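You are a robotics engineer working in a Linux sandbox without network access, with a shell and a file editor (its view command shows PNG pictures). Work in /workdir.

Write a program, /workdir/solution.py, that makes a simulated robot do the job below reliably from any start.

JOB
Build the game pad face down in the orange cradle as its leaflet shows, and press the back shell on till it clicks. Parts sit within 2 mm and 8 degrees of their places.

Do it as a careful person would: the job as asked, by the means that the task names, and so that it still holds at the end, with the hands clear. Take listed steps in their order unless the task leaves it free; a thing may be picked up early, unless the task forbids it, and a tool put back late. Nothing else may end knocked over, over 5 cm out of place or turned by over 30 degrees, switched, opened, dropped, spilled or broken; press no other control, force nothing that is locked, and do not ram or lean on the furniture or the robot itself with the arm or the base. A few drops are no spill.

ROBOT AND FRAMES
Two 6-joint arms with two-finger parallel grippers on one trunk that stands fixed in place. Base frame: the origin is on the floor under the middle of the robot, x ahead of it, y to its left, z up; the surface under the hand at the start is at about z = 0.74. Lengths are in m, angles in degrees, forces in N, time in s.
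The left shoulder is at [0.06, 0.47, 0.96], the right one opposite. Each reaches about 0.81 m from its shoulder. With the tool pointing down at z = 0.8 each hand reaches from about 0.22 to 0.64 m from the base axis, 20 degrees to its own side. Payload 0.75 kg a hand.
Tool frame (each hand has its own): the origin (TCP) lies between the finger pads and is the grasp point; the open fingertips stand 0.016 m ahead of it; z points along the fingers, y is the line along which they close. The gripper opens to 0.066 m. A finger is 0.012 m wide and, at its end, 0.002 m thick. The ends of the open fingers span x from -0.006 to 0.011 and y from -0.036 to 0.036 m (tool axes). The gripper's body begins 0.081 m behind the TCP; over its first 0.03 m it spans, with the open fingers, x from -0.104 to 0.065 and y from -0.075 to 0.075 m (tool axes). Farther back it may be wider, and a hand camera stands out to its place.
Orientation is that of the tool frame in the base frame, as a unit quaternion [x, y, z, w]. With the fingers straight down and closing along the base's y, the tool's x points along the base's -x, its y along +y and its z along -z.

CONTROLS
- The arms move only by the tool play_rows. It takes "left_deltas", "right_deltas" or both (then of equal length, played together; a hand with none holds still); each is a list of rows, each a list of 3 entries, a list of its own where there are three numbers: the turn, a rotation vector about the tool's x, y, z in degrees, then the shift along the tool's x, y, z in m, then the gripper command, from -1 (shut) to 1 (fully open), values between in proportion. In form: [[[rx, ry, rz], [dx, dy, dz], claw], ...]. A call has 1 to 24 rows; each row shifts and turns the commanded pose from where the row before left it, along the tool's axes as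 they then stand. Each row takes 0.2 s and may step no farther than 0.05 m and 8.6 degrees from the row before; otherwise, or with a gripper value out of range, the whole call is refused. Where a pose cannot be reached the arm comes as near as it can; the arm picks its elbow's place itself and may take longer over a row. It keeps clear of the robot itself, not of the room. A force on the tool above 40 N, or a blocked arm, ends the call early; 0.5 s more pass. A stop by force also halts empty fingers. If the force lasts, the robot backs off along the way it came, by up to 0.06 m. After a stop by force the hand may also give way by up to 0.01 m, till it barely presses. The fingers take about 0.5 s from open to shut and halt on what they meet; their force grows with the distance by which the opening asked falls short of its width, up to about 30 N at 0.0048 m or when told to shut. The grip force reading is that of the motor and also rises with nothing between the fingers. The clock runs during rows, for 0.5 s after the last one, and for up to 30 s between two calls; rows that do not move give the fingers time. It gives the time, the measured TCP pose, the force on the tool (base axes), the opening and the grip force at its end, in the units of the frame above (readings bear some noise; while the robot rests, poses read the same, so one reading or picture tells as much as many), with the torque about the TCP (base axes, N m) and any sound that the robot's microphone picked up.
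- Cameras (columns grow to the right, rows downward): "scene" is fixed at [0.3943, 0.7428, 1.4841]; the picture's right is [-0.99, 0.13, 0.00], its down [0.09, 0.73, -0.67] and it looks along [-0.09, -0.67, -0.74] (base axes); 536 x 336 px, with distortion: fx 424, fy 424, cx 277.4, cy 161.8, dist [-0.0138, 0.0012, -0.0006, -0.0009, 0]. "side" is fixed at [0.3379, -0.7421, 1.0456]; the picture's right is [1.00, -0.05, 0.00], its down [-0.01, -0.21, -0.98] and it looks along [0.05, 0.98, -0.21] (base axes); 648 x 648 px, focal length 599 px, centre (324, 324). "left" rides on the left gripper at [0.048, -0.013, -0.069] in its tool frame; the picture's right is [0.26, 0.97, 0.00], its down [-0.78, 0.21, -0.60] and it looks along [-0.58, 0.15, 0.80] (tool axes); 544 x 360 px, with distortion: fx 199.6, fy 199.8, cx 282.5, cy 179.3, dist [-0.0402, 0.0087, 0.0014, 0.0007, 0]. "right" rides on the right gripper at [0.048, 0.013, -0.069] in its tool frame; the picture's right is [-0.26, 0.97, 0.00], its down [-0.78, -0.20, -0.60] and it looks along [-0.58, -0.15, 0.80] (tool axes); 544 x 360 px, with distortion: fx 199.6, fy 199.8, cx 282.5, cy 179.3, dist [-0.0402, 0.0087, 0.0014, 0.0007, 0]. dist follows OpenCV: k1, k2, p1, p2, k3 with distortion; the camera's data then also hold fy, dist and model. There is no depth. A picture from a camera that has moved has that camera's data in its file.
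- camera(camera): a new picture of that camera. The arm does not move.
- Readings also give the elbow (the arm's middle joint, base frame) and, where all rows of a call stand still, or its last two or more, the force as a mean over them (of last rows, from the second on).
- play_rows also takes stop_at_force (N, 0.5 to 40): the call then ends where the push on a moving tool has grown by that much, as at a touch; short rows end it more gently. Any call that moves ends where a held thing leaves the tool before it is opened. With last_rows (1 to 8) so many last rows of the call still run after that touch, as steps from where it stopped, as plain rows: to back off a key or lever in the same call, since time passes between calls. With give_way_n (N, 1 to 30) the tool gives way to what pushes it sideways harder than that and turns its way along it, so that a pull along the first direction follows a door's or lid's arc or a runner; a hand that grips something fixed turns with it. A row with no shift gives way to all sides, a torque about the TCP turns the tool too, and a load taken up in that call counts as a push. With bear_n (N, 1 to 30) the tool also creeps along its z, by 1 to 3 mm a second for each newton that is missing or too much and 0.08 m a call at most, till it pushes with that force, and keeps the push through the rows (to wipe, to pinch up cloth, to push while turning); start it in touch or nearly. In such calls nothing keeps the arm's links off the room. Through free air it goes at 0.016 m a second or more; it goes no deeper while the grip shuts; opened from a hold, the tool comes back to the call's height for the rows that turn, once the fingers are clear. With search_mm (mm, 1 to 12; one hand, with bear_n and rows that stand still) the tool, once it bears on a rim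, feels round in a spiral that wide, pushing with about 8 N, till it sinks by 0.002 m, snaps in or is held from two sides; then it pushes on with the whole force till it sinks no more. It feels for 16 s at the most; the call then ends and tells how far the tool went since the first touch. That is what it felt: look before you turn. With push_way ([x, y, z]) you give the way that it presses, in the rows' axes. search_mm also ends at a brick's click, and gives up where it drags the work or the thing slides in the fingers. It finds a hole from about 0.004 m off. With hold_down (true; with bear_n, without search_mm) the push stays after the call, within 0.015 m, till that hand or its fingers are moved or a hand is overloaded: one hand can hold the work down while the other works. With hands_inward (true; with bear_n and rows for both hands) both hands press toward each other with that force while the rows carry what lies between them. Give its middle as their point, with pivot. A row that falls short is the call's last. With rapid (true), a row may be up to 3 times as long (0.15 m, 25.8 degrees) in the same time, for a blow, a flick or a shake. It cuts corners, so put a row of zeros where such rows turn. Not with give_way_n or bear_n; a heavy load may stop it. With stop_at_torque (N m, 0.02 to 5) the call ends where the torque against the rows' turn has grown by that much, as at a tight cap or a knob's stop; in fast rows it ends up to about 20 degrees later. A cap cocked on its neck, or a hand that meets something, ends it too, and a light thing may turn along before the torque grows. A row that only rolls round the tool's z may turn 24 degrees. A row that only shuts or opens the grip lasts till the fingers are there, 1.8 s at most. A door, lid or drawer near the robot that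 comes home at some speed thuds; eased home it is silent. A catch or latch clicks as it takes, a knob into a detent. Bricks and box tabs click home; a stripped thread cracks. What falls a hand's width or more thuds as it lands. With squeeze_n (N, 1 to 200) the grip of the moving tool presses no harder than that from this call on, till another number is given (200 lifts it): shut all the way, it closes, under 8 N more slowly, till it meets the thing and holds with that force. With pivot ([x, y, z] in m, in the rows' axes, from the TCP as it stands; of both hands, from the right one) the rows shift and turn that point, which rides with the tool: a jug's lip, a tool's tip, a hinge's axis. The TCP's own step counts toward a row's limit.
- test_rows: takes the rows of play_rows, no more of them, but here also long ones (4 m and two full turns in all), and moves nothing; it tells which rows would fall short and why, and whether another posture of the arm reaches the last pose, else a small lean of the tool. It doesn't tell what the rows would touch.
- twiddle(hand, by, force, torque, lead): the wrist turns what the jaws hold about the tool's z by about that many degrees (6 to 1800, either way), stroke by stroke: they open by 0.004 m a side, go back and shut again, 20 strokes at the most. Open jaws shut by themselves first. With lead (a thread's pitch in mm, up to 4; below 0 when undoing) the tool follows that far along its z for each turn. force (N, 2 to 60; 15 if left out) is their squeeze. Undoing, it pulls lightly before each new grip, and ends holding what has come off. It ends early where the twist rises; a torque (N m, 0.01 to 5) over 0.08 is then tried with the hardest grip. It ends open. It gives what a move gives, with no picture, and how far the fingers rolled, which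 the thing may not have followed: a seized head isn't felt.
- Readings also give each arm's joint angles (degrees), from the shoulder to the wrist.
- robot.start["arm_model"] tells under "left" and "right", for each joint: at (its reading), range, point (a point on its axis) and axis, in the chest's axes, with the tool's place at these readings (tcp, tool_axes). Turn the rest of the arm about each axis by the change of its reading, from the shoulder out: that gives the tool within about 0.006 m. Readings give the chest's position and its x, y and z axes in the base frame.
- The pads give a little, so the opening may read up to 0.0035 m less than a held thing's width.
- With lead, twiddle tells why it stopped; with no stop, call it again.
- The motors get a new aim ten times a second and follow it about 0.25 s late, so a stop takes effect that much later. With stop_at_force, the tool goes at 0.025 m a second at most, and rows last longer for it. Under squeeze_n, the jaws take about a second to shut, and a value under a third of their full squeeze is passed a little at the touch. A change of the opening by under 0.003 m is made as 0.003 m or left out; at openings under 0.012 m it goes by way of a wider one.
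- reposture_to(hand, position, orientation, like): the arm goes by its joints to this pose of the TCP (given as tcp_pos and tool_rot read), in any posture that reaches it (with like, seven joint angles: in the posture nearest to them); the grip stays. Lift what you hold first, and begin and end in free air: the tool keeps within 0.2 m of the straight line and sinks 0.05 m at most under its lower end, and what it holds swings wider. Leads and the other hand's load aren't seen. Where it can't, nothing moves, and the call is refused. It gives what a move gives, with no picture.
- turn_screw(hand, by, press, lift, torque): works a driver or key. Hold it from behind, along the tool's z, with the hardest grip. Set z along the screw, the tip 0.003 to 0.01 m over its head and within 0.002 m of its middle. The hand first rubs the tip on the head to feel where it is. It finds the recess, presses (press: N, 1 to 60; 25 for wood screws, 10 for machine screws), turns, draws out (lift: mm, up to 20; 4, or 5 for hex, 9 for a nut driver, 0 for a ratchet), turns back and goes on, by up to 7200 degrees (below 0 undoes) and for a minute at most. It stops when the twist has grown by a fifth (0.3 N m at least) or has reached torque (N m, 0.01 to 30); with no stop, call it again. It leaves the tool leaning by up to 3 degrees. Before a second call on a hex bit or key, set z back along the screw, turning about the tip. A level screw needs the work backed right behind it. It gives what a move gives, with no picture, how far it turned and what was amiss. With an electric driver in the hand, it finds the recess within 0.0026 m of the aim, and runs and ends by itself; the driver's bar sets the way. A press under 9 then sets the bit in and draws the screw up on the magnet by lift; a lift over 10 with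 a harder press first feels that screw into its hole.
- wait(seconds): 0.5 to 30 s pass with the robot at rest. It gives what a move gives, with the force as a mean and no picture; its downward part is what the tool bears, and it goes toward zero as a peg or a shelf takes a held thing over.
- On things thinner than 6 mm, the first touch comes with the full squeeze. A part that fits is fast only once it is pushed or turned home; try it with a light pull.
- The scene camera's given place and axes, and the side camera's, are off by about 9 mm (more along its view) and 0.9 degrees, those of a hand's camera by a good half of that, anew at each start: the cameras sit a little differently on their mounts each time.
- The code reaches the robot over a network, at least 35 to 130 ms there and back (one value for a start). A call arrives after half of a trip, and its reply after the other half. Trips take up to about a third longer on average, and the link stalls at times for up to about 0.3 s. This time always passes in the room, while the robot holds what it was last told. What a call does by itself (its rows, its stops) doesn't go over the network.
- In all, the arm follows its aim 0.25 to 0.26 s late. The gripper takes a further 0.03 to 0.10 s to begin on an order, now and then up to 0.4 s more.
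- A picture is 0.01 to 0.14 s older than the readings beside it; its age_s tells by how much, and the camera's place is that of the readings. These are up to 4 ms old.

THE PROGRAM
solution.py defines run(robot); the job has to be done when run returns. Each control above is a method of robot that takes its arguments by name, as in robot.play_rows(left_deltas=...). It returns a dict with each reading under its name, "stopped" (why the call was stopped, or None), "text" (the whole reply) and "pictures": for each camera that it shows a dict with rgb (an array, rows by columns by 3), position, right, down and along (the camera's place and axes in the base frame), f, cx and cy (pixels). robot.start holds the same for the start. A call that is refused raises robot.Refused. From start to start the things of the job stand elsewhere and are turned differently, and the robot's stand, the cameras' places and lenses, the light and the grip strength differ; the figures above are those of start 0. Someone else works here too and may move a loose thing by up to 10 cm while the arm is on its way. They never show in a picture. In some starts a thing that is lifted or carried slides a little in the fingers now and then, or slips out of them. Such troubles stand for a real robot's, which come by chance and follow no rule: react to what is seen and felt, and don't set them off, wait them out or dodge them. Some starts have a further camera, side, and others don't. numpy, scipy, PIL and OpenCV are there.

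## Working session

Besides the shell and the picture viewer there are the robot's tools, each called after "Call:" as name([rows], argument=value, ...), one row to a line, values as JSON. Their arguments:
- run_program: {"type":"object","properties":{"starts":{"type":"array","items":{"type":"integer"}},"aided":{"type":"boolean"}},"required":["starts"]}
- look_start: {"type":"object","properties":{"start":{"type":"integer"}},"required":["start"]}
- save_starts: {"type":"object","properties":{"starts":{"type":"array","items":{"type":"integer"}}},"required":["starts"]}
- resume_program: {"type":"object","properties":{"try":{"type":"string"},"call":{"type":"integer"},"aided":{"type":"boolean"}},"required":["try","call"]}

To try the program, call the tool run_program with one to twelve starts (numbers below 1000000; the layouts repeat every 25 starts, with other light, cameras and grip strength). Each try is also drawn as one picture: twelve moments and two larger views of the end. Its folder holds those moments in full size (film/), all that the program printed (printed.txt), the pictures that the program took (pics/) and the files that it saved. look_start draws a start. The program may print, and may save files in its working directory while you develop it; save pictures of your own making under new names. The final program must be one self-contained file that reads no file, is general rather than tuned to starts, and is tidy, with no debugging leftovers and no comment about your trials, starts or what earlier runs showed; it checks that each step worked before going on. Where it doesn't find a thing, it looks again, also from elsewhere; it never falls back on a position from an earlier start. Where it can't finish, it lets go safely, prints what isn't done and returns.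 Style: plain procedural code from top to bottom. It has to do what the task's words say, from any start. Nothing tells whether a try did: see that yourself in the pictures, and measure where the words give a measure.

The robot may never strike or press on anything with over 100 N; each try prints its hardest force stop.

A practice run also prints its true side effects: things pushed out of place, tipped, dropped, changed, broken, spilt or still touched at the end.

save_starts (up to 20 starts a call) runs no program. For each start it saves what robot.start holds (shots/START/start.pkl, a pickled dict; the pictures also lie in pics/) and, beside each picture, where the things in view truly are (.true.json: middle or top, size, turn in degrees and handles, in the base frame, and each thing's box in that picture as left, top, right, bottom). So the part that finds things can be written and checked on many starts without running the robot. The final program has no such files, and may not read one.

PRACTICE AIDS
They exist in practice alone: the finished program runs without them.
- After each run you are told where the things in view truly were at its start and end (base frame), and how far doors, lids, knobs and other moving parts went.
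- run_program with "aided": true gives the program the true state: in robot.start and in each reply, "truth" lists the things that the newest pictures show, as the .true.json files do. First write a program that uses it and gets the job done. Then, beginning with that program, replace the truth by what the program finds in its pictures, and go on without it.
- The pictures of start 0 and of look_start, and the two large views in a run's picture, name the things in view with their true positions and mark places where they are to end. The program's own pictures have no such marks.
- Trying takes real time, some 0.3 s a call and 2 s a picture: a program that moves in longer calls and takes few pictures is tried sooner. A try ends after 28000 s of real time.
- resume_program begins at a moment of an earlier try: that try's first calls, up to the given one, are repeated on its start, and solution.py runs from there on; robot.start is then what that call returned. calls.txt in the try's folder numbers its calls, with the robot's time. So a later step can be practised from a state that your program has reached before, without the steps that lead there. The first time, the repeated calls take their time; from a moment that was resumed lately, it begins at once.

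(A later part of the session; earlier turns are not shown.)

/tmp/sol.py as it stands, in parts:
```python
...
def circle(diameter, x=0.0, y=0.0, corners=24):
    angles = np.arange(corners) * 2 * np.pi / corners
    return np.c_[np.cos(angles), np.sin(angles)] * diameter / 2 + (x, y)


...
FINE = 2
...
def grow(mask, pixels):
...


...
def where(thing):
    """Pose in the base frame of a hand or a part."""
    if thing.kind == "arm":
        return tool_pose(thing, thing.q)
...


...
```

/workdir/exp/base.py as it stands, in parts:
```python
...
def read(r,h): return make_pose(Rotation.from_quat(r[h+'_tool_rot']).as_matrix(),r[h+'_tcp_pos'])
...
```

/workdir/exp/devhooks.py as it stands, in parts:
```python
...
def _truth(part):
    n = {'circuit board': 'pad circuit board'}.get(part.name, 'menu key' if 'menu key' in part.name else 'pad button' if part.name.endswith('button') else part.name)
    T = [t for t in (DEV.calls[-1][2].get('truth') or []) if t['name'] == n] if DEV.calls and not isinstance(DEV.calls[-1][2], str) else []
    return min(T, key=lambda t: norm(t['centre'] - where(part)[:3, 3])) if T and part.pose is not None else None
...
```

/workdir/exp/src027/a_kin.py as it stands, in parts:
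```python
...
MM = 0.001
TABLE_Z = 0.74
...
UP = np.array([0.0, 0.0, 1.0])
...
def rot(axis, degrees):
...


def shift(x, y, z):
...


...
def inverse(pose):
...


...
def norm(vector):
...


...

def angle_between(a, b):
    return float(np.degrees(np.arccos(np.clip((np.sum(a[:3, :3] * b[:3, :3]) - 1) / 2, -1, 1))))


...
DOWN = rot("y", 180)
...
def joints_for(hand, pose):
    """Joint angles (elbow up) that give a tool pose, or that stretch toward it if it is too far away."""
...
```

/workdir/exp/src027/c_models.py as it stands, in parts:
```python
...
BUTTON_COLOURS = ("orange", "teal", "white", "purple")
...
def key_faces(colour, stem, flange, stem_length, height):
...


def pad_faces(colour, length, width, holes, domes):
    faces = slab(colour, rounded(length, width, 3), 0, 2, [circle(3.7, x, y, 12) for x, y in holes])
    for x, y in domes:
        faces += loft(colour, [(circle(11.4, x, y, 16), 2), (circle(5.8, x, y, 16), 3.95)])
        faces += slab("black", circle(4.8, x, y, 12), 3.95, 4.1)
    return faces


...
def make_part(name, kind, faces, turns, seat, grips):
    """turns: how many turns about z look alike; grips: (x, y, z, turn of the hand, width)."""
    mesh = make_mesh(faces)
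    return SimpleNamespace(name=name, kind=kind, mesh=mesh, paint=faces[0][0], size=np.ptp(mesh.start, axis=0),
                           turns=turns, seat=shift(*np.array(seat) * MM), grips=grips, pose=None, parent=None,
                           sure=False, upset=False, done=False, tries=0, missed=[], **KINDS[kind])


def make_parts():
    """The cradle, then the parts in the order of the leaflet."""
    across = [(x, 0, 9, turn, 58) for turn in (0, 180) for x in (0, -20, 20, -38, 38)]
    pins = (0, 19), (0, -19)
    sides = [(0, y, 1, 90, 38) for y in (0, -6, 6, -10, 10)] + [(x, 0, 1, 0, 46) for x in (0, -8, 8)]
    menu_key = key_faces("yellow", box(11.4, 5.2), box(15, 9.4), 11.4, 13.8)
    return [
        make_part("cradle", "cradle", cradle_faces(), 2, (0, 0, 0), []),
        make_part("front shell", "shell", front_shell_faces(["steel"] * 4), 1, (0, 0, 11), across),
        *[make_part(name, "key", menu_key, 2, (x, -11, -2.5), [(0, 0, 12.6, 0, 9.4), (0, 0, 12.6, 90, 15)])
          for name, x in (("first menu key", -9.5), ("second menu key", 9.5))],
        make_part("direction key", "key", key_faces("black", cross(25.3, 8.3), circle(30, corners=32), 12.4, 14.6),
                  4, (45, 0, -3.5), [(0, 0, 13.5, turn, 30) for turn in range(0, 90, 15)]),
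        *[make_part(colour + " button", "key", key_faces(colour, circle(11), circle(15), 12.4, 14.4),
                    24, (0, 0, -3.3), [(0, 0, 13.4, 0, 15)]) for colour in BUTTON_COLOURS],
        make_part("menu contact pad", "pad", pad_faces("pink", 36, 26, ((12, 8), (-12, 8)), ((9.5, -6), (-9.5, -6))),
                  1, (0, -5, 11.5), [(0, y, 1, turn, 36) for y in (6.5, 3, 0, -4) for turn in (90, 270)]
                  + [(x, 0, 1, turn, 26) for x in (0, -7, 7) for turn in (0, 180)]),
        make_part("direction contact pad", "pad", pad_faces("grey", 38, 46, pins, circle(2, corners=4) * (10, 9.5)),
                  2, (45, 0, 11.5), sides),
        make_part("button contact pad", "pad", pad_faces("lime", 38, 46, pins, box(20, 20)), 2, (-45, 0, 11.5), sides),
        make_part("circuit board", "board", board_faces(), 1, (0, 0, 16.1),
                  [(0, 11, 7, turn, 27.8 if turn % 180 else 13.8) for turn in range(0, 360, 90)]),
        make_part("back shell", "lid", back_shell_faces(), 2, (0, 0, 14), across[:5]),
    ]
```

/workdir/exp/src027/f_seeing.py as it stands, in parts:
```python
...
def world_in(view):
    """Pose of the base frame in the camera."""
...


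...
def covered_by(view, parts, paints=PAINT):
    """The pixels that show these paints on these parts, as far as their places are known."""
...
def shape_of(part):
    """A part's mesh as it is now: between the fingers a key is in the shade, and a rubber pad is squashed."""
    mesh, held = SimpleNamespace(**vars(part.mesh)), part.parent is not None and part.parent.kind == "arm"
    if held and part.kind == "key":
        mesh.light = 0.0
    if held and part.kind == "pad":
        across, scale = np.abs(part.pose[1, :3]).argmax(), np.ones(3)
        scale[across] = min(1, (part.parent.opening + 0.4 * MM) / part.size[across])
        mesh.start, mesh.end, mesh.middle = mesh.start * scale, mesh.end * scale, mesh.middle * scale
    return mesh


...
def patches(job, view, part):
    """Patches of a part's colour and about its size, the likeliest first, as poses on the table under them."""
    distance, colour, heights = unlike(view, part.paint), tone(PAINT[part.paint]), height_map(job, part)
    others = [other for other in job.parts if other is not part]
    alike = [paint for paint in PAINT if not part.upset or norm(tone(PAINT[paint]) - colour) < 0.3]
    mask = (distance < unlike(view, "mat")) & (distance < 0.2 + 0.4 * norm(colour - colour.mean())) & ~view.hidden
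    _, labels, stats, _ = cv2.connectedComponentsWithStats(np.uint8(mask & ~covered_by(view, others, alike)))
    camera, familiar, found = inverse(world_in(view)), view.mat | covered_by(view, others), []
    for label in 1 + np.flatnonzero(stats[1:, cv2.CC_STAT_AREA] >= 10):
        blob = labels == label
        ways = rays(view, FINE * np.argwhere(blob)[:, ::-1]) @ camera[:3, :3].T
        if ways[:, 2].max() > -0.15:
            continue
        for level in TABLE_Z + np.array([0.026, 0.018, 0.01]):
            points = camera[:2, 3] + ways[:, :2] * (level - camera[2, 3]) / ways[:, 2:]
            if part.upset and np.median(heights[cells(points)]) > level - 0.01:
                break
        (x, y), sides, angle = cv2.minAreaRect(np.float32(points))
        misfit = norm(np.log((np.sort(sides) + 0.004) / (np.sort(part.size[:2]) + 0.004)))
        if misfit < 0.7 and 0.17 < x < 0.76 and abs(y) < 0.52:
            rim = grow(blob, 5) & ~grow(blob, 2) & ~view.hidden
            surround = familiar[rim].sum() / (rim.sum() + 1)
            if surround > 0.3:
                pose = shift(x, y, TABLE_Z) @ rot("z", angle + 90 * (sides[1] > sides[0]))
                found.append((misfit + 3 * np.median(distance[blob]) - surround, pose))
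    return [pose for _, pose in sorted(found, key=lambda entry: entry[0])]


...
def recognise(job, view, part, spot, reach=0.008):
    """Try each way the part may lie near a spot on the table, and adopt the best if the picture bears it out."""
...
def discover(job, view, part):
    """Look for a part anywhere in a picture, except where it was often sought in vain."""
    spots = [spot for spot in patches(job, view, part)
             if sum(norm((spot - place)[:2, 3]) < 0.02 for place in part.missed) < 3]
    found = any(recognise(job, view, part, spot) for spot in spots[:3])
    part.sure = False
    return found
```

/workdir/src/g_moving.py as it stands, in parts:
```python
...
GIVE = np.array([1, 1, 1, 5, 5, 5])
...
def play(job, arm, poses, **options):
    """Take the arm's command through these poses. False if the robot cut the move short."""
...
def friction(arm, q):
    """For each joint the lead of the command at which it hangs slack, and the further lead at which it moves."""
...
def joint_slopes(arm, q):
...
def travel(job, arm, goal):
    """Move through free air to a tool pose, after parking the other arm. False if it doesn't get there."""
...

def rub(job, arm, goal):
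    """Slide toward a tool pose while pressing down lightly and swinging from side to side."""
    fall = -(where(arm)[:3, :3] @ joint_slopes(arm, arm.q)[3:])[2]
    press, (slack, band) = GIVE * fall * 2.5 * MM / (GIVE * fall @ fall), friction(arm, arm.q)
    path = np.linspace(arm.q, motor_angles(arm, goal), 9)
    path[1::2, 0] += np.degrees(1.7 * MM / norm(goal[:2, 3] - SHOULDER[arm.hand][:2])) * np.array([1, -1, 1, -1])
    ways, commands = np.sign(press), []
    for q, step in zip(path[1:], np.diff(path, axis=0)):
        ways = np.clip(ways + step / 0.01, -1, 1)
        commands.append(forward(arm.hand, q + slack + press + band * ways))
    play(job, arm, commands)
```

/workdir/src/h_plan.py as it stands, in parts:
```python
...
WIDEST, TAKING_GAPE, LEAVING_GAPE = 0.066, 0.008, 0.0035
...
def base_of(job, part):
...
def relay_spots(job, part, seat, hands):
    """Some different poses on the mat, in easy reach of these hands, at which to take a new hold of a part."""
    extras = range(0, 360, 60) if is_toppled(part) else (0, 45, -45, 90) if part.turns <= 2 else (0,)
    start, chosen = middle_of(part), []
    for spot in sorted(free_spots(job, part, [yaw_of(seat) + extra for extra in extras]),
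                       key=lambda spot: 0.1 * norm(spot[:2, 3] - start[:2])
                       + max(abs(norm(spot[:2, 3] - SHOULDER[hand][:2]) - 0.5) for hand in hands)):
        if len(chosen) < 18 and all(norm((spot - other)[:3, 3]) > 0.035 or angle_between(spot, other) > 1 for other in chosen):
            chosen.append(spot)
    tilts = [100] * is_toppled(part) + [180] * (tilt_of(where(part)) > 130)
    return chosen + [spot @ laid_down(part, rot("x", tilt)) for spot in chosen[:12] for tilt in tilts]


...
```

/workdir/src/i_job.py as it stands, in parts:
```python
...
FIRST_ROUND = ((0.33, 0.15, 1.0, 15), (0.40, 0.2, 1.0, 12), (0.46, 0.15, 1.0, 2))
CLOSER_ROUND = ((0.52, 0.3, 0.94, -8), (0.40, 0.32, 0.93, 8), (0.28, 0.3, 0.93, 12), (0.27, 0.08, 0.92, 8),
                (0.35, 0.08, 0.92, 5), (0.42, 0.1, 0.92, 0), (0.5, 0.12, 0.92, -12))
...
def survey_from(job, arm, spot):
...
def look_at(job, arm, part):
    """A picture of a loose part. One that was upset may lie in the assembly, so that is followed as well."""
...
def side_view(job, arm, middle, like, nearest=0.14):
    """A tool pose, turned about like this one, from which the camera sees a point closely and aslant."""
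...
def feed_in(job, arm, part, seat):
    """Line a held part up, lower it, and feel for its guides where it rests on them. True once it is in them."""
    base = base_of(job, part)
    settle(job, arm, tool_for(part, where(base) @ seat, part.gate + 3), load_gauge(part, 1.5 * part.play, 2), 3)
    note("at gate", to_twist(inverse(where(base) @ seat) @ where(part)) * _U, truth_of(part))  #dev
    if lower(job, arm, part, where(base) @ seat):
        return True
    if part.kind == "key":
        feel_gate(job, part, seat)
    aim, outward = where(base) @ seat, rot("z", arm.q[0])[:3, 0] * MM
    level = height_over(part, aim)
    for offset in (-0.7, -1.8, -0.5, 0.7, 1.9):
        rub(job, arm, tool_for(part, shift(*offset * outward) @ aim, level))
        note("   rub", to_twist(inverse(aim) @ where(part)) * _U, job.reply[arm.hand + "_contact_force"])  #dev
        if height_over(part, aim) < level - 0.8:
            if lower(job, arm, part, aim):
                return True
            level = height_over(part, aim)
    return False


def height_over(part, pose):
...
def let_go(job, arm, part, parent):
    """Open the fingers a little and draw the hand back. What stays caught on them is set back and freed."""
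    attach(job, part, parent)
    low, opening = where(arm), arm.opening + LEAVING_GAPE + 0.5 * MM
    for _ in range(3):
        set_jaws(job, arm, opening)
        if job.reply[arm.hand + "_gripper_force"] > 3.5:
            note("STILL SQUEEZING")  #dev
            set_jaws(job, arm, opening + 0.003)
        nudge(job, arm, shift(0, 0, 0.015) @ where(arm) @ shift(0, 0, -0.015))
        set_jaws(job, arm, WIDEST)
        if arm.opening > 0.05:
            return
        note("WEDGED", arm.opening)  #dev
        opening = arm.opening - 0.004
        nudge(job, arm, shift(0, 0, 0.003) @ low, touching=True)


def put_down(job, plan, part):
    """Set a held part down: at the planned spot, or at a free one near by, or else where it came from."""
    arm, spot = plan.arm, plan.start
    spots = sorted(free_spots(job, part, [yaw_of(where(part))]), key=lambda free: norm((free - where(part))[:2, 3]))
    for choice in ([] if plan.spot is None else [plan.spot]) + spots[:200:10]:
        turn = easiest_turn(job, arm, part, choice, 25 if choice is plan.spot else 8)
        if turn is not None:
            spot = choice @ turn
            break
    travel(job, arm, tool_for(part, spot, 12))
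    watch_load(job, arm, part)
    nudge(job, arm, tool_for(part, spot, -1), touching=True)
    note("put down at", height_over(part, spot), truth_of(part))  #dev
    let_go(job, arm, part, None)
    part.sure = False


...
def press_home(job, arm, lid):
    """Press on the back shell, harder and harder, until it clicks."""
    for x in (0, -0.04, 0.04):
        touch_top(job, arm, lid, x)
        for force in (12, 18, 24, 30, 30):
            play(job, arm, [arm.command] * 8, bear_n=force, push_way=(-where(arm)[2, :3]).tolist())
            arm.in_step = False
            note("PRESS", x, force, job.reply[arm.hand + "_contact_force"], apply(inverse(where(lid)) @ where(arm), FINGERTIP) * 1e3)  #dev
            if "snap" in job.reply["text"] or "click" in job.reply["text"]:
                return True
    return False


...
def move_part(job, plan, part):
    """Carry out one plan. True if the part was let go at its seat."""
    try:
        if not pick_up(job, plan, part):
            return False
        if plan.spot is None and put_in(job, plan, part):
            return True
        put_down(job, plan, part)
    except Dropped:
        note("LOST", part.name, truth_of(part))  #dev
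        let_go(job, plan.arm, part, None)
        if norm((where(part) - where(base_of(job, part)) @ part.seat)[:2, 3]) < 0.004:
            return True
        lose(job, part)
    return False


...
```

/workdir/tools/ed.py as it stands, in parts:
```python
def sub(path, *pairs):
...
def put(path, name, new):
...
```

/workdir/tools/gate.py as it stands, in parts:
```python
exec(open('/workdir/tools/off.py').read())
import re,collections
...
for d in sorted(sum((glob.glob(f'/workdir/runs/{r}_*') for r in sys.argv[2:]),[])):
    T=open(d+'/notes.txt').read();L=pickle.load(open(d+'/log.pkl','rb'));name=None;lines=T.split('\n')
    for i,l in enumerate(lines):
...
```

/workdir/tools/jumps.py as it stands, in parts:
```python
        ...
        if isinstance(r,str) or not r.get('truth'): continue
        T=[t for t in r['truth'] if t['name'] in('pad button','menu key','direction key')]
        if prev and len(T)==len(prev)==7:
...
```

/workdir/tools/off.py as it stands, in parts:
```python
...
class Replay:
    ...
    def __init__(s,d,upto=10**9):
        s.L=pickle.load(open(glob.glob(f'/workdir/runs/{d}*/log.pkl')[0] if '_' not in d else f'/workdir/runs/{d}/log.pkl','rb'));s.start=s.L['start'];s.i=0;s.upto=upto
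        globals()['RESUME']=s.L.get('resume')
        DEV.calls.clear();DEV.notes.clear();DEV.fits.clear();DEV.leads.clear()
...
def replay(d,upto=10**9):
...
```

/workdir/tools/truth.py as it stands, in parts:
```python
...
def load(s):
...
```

View /tmp/a.png

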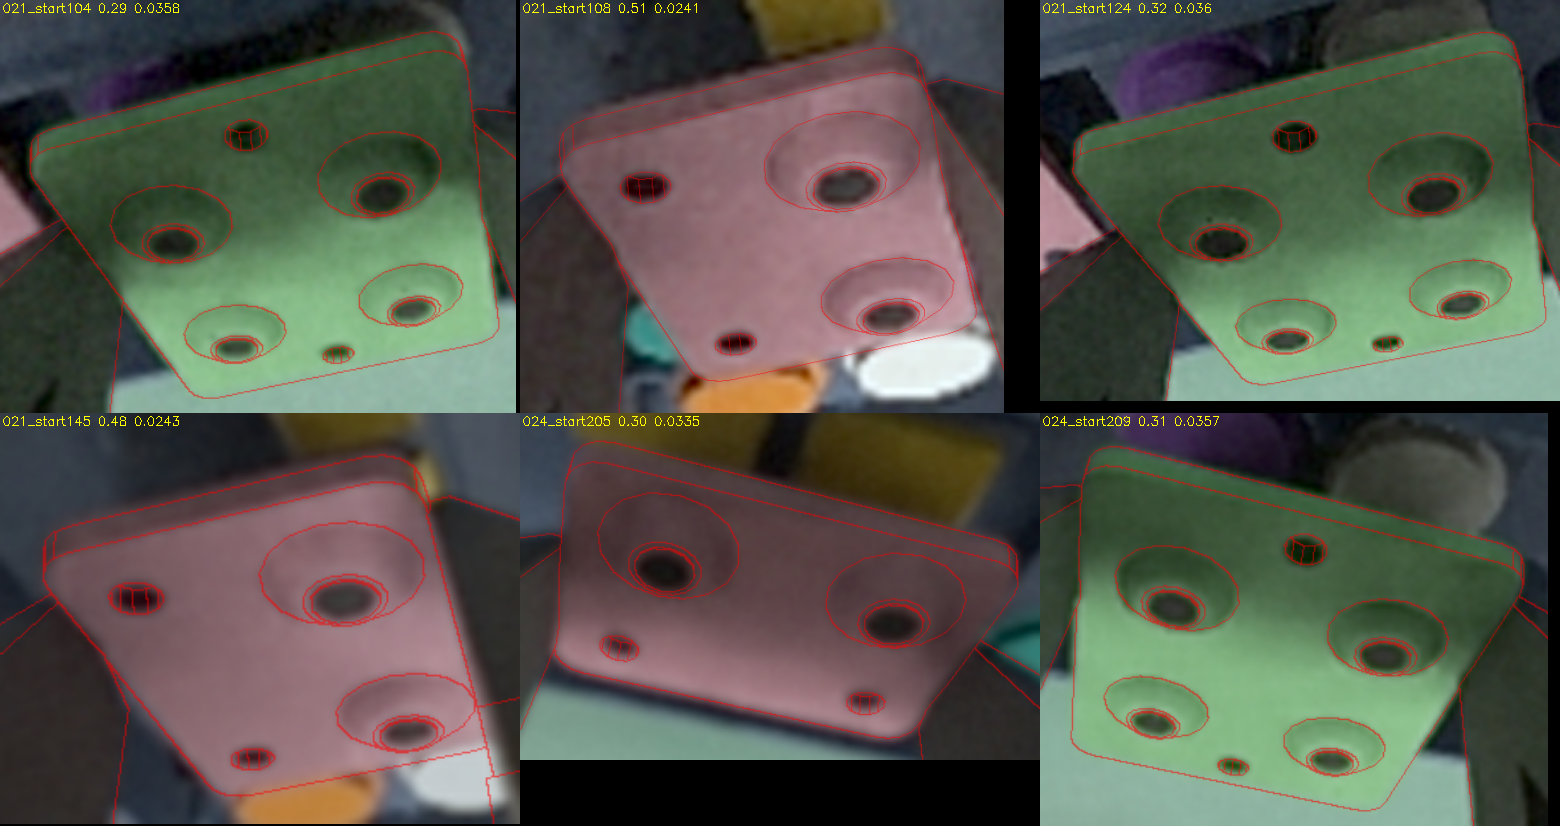

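```bash
cd /workdir && export OMP_NUM_THREADS=1 OPENBLAS_NUM_THREADS=1; cat > /tmp/e.py <<'EOF'
exec(open('/workdir/tools/ed.py').read())
sub('src/f_seeing.py',
'''        across, scale = np.abs(part.pose[1, :3]).argmax(), np.ones(3)
        scale[across] = min(1, (part.parent.opening + 0.4 * MM) / part.size[across])
''','''        across = np.abs(part.pose[1, :3]).argmax()
        squash = max(0, 1 - (part.parent.opening + 0.8 * MM) / part.size[across])
        scale = 1 + squash * np.where(np.arange(3) == across, -1, 0.4)
''',
'''    _, labels, stats, _ = cv2.connectedComponentsWithStats(np.uint8(mask & ~covered_by(view, others, alike)))
    camera, familiar, found = inverse(world_in(view)), view.mat | covered_by(view, others), []
''','''    camera, familiar, found = inverse(world_in(view)), view.mat | covered_by(view, others), []
    span = int((part.size[1] + 0.02) * view.focal / FINE / (camera[2, 3] - TABLE_Z))
    mask &= ~grow(~grow(familiar | view.hidden, span), span + 1) & ~covered_by(view, others, alike)
    _, labels, stats, _ = cv2.connectedComponentsWithStats(np.uint8(mask))
''',
'''    found = any(recognise(job, view, part, spot) for spot in spots[:3])
    part.sure = False
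''','''    found = any(recognise(job, view, part, spot) for spot in spots[:3])
    part.sure, part.hints = False, [] if found else part.hints + spots[:3]
''')
sub('src/c_models.py','tries=0, missed=[], ','tries=0, missed=[], hints=[], ',
'''        *[make_part(colour + " button", "key", key_faces(colour, circle(11), circle(15), 12.4, 14.4),
                    24, (0, 0, -3.3), [(0, 0, 13.4, 0, 15)]) for colour in BUTTON_COLOURS],
''','''        *[make_part(colour + " button", "key", button_faces(colour), 24, (0, 0, -3.3), [(0, 0, 13.4, 0, 15)])
          for colour in BUTTON_COLOURS],
''',
'''def pad_faces(''','''def button_faces(colour):
    """Glare makes the white button look wider than the others."""
    glare = 0.4 * (colour == "white")
    return key_faces(colour, circle(11.1 + glare), circle(15.2 + glare), 12.4, 14.4)


def pad_faces(''')
put('src/i_job.py','search','''
def seek_at(job, arm, part, spot, turn, distance):
    """Look for a part at and round a spot on the table."""
    waist, arm.claw = joints_for(arm.hand, spot @ DOWN)[0], 1.0
    like = shift(*spot[:2, 3], 0.88) @ rot("z", waist) @ rot("y", -12) @ rot("z", turn) @ DOWN
    travel(job, arm, side_view(job, arm, spot[:3, 3] + 0.015 * UP, like, distance))
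    view = look_at(job, arm, part)
    if not discover(job, view, part):
        recognise(job, view, part, spot, 0.025)
        part.sure = False


def search(job, part):
    """Look for a part where it was last seen, then over the whole table, then closely at patches of its colour."""
    arms = sorted(job.arms, key=lambda arm: arm.parked)
    for turn, distance in ((0, 0.19), (70, 0.14), (-70, 0.14)):
        if part.pose is None and part.missed:
            seek_at(job, arms[0], part, part.missed[-1], turn, distance)
    for spots, arm in product((FIRST_ROUND, CLOSER_ROUND), arms):
        for spot in spots:
            if part.pose is None:
                survey_from(job, arm, spot)
    hints = part.hints
    while part.pose is None and hints:
        spot = max(hints, key=lambda hint: sum(apart(hint, other) < 0.025 for other in hints))
        hints = [hint for hint in hints if apart(hint, spot) > 0.025]
        for turn in (0, 70):
            if part.pose is None:
                seek_at(job, job.arms[int(spot[1, 3] < 0)], part, spot, turn, 0.14)
    return part.pose is not None
''')
sub('src/a_kin.py','''def angle_between(a, b):''','''def apart(a, b):
    """How far two poses lie from each other, seen from above."""
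    return norm(a[:2, 3] - b[:2, 3])


def angle_between(a, b):''')
sub('src/f_seeing.py','norm((spot - place)[:2, 3])','apart(spot, place)')
sub('src/h_plan.py','norm((spot - other)[:3, 3])','apart(spot, other)')
sub('src/i_job.py','norm((free - where(part))[:2, 3])','apart(free, where(part))',
'norm((where(part) - where(base_of(job, part)) @ part.seat)[:2, 3])','apart(where(part), where(base_of(job, part)) @ part.seat)',
'''    if part.kind == "key":
        feel_gate''','''    if part.kind == "key" or height_over(part, where(base) @ seat) > part.gate + 0.5:
        feel_gate''',
'''    low, opening = where(arm), arm.opening + LEAVING_GAPE + 0.5 * MM
''','''    low, opening = where(arm), arm.opening + LEAVING_GAPE + 0.5 * MM if arm.opening < 0.05 else WIDEST
''',
'''        for force in (12, 18, 24, 30, 30):
            play(job, arm, [arm.command] * 8, bear_n=force, push_way=(-where(arm)[2, :3]).tolist())
''','''        way = joint_slopes(arm, arm.q)[3:] @ pressing(arm)
        way /= norm(way)
        for force in (14, 20, 26, 32):
            play(job, arm, [arm.command] * 8, bear_n=float(-force * where(arm)[2, :3] @ way), push_way=way.tolist())
''')
sub('src/g_moving.py','''def rub(job, arm, goal):''','''def pressing(arm):
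    """The lead of the joints' commands, per metre of depth, with which the soft arm pushes straight down."""
    fall = -where(arm)[2, :3] @ joint_slopes(arm, arm.q)[3:]
    return GIVE * fall / (GIVE * fall @ fall)


def rub(job, arm, goal):''',
'''    fall = -(where(arm)[:3, :3] @ joint_slopes(arm, arm.q)[3:])[2]
    press, (slack, band) = GIVE * fall * 2.5 * MM / (GIVE * fall @ fall), friction(arm, arm.q)
''','''    press, (slack, band) = 2.5 * MM * pressing(arm), friction(arm, arm.q)
''')
EOF
python /tmp/e.py && cat > /tmp/t.py <<'EOF'
exec(open('/workdir/tools/off.py').read())
for d in sorted(glob.glob('/workdir/runs/02[47]_*')):
    job=replay(d.split('/')[-1],16);T=open(d+'/notes.txt').read()
    L=pickle.load(open(d+'/log.pkl','rb'));tr={}
    for c in L['calls'][:16]:
        for t in c[2].get('truth',[]): tr[t['name'],tuple(t['centre'])]=t
    def err(p):
        n={'circuit board': 'pad circuit board'}.get(p.name, 'menu key' if 'menu key' in p.name else 'pad button' if p.name.endswith('button') else p.name)
        return min([norm(t['centre'][:2]-where(p)[:2,3]) for t in tr.values() if t['name']==n],default=0)
    print(d[-12:],[p.name for p in job.parts if p.pose is None],[(p.name,round(err(p),3)) for p in job.parts if p.pose is not None and err(p)>.015])
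EOF
time python /tmp/t.py 2>&1 | grep -v diverged
```

```text
024_start201 [] []
024_start205 [] []
024_start206 [] []
024_start207 ['orange button', 'circuit board'] [('second menu key', 0.394)]
024_start209 [] []
024_start210 [] []
024_start211 [] []
024_start212 [] []
024_start213 [] [('front shell', 0.015), ('first menu key', 0.015), ('second menu key', 0.016), ('direction key', 0.016), ('teal button', 0.015), ('direction contact pad', 0.016), ('button contact pad', 0.016)]
024_start214 [] []
024_start215 [] []
024_start219 [] []
027_start300 [] []
027_start302 [] []
027_start303 [] [('front shell', 0.016), ('first menu key', 0.016), ('second menu key', 0.069), ('direction key', 0.017), ('orange button', 0.016), ('teal button', 0.015), ('white button', 0.016), ('purple button', 0.016), ('menu contact pad', 0.016), ('direction contact pad', 0.017), ('button contact pad', 0.017), ('circuit board', 0.016), ('back shell', 0.016)]
027_start304 [] []
027_start308 [] []
027_start316 [] []
027_start317 [] []
027_start318 [] []
027_start320 [] []
027_start321 [] []
027_start322 ['teal button'] []
027_start323 [] []
real	6m51.765s
user	6m42.548s
sys	0m11.316s
```

```bash
cd /workdir && python tools/build.py && cp -r src exp/src028
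```

```text
2023 lines
```

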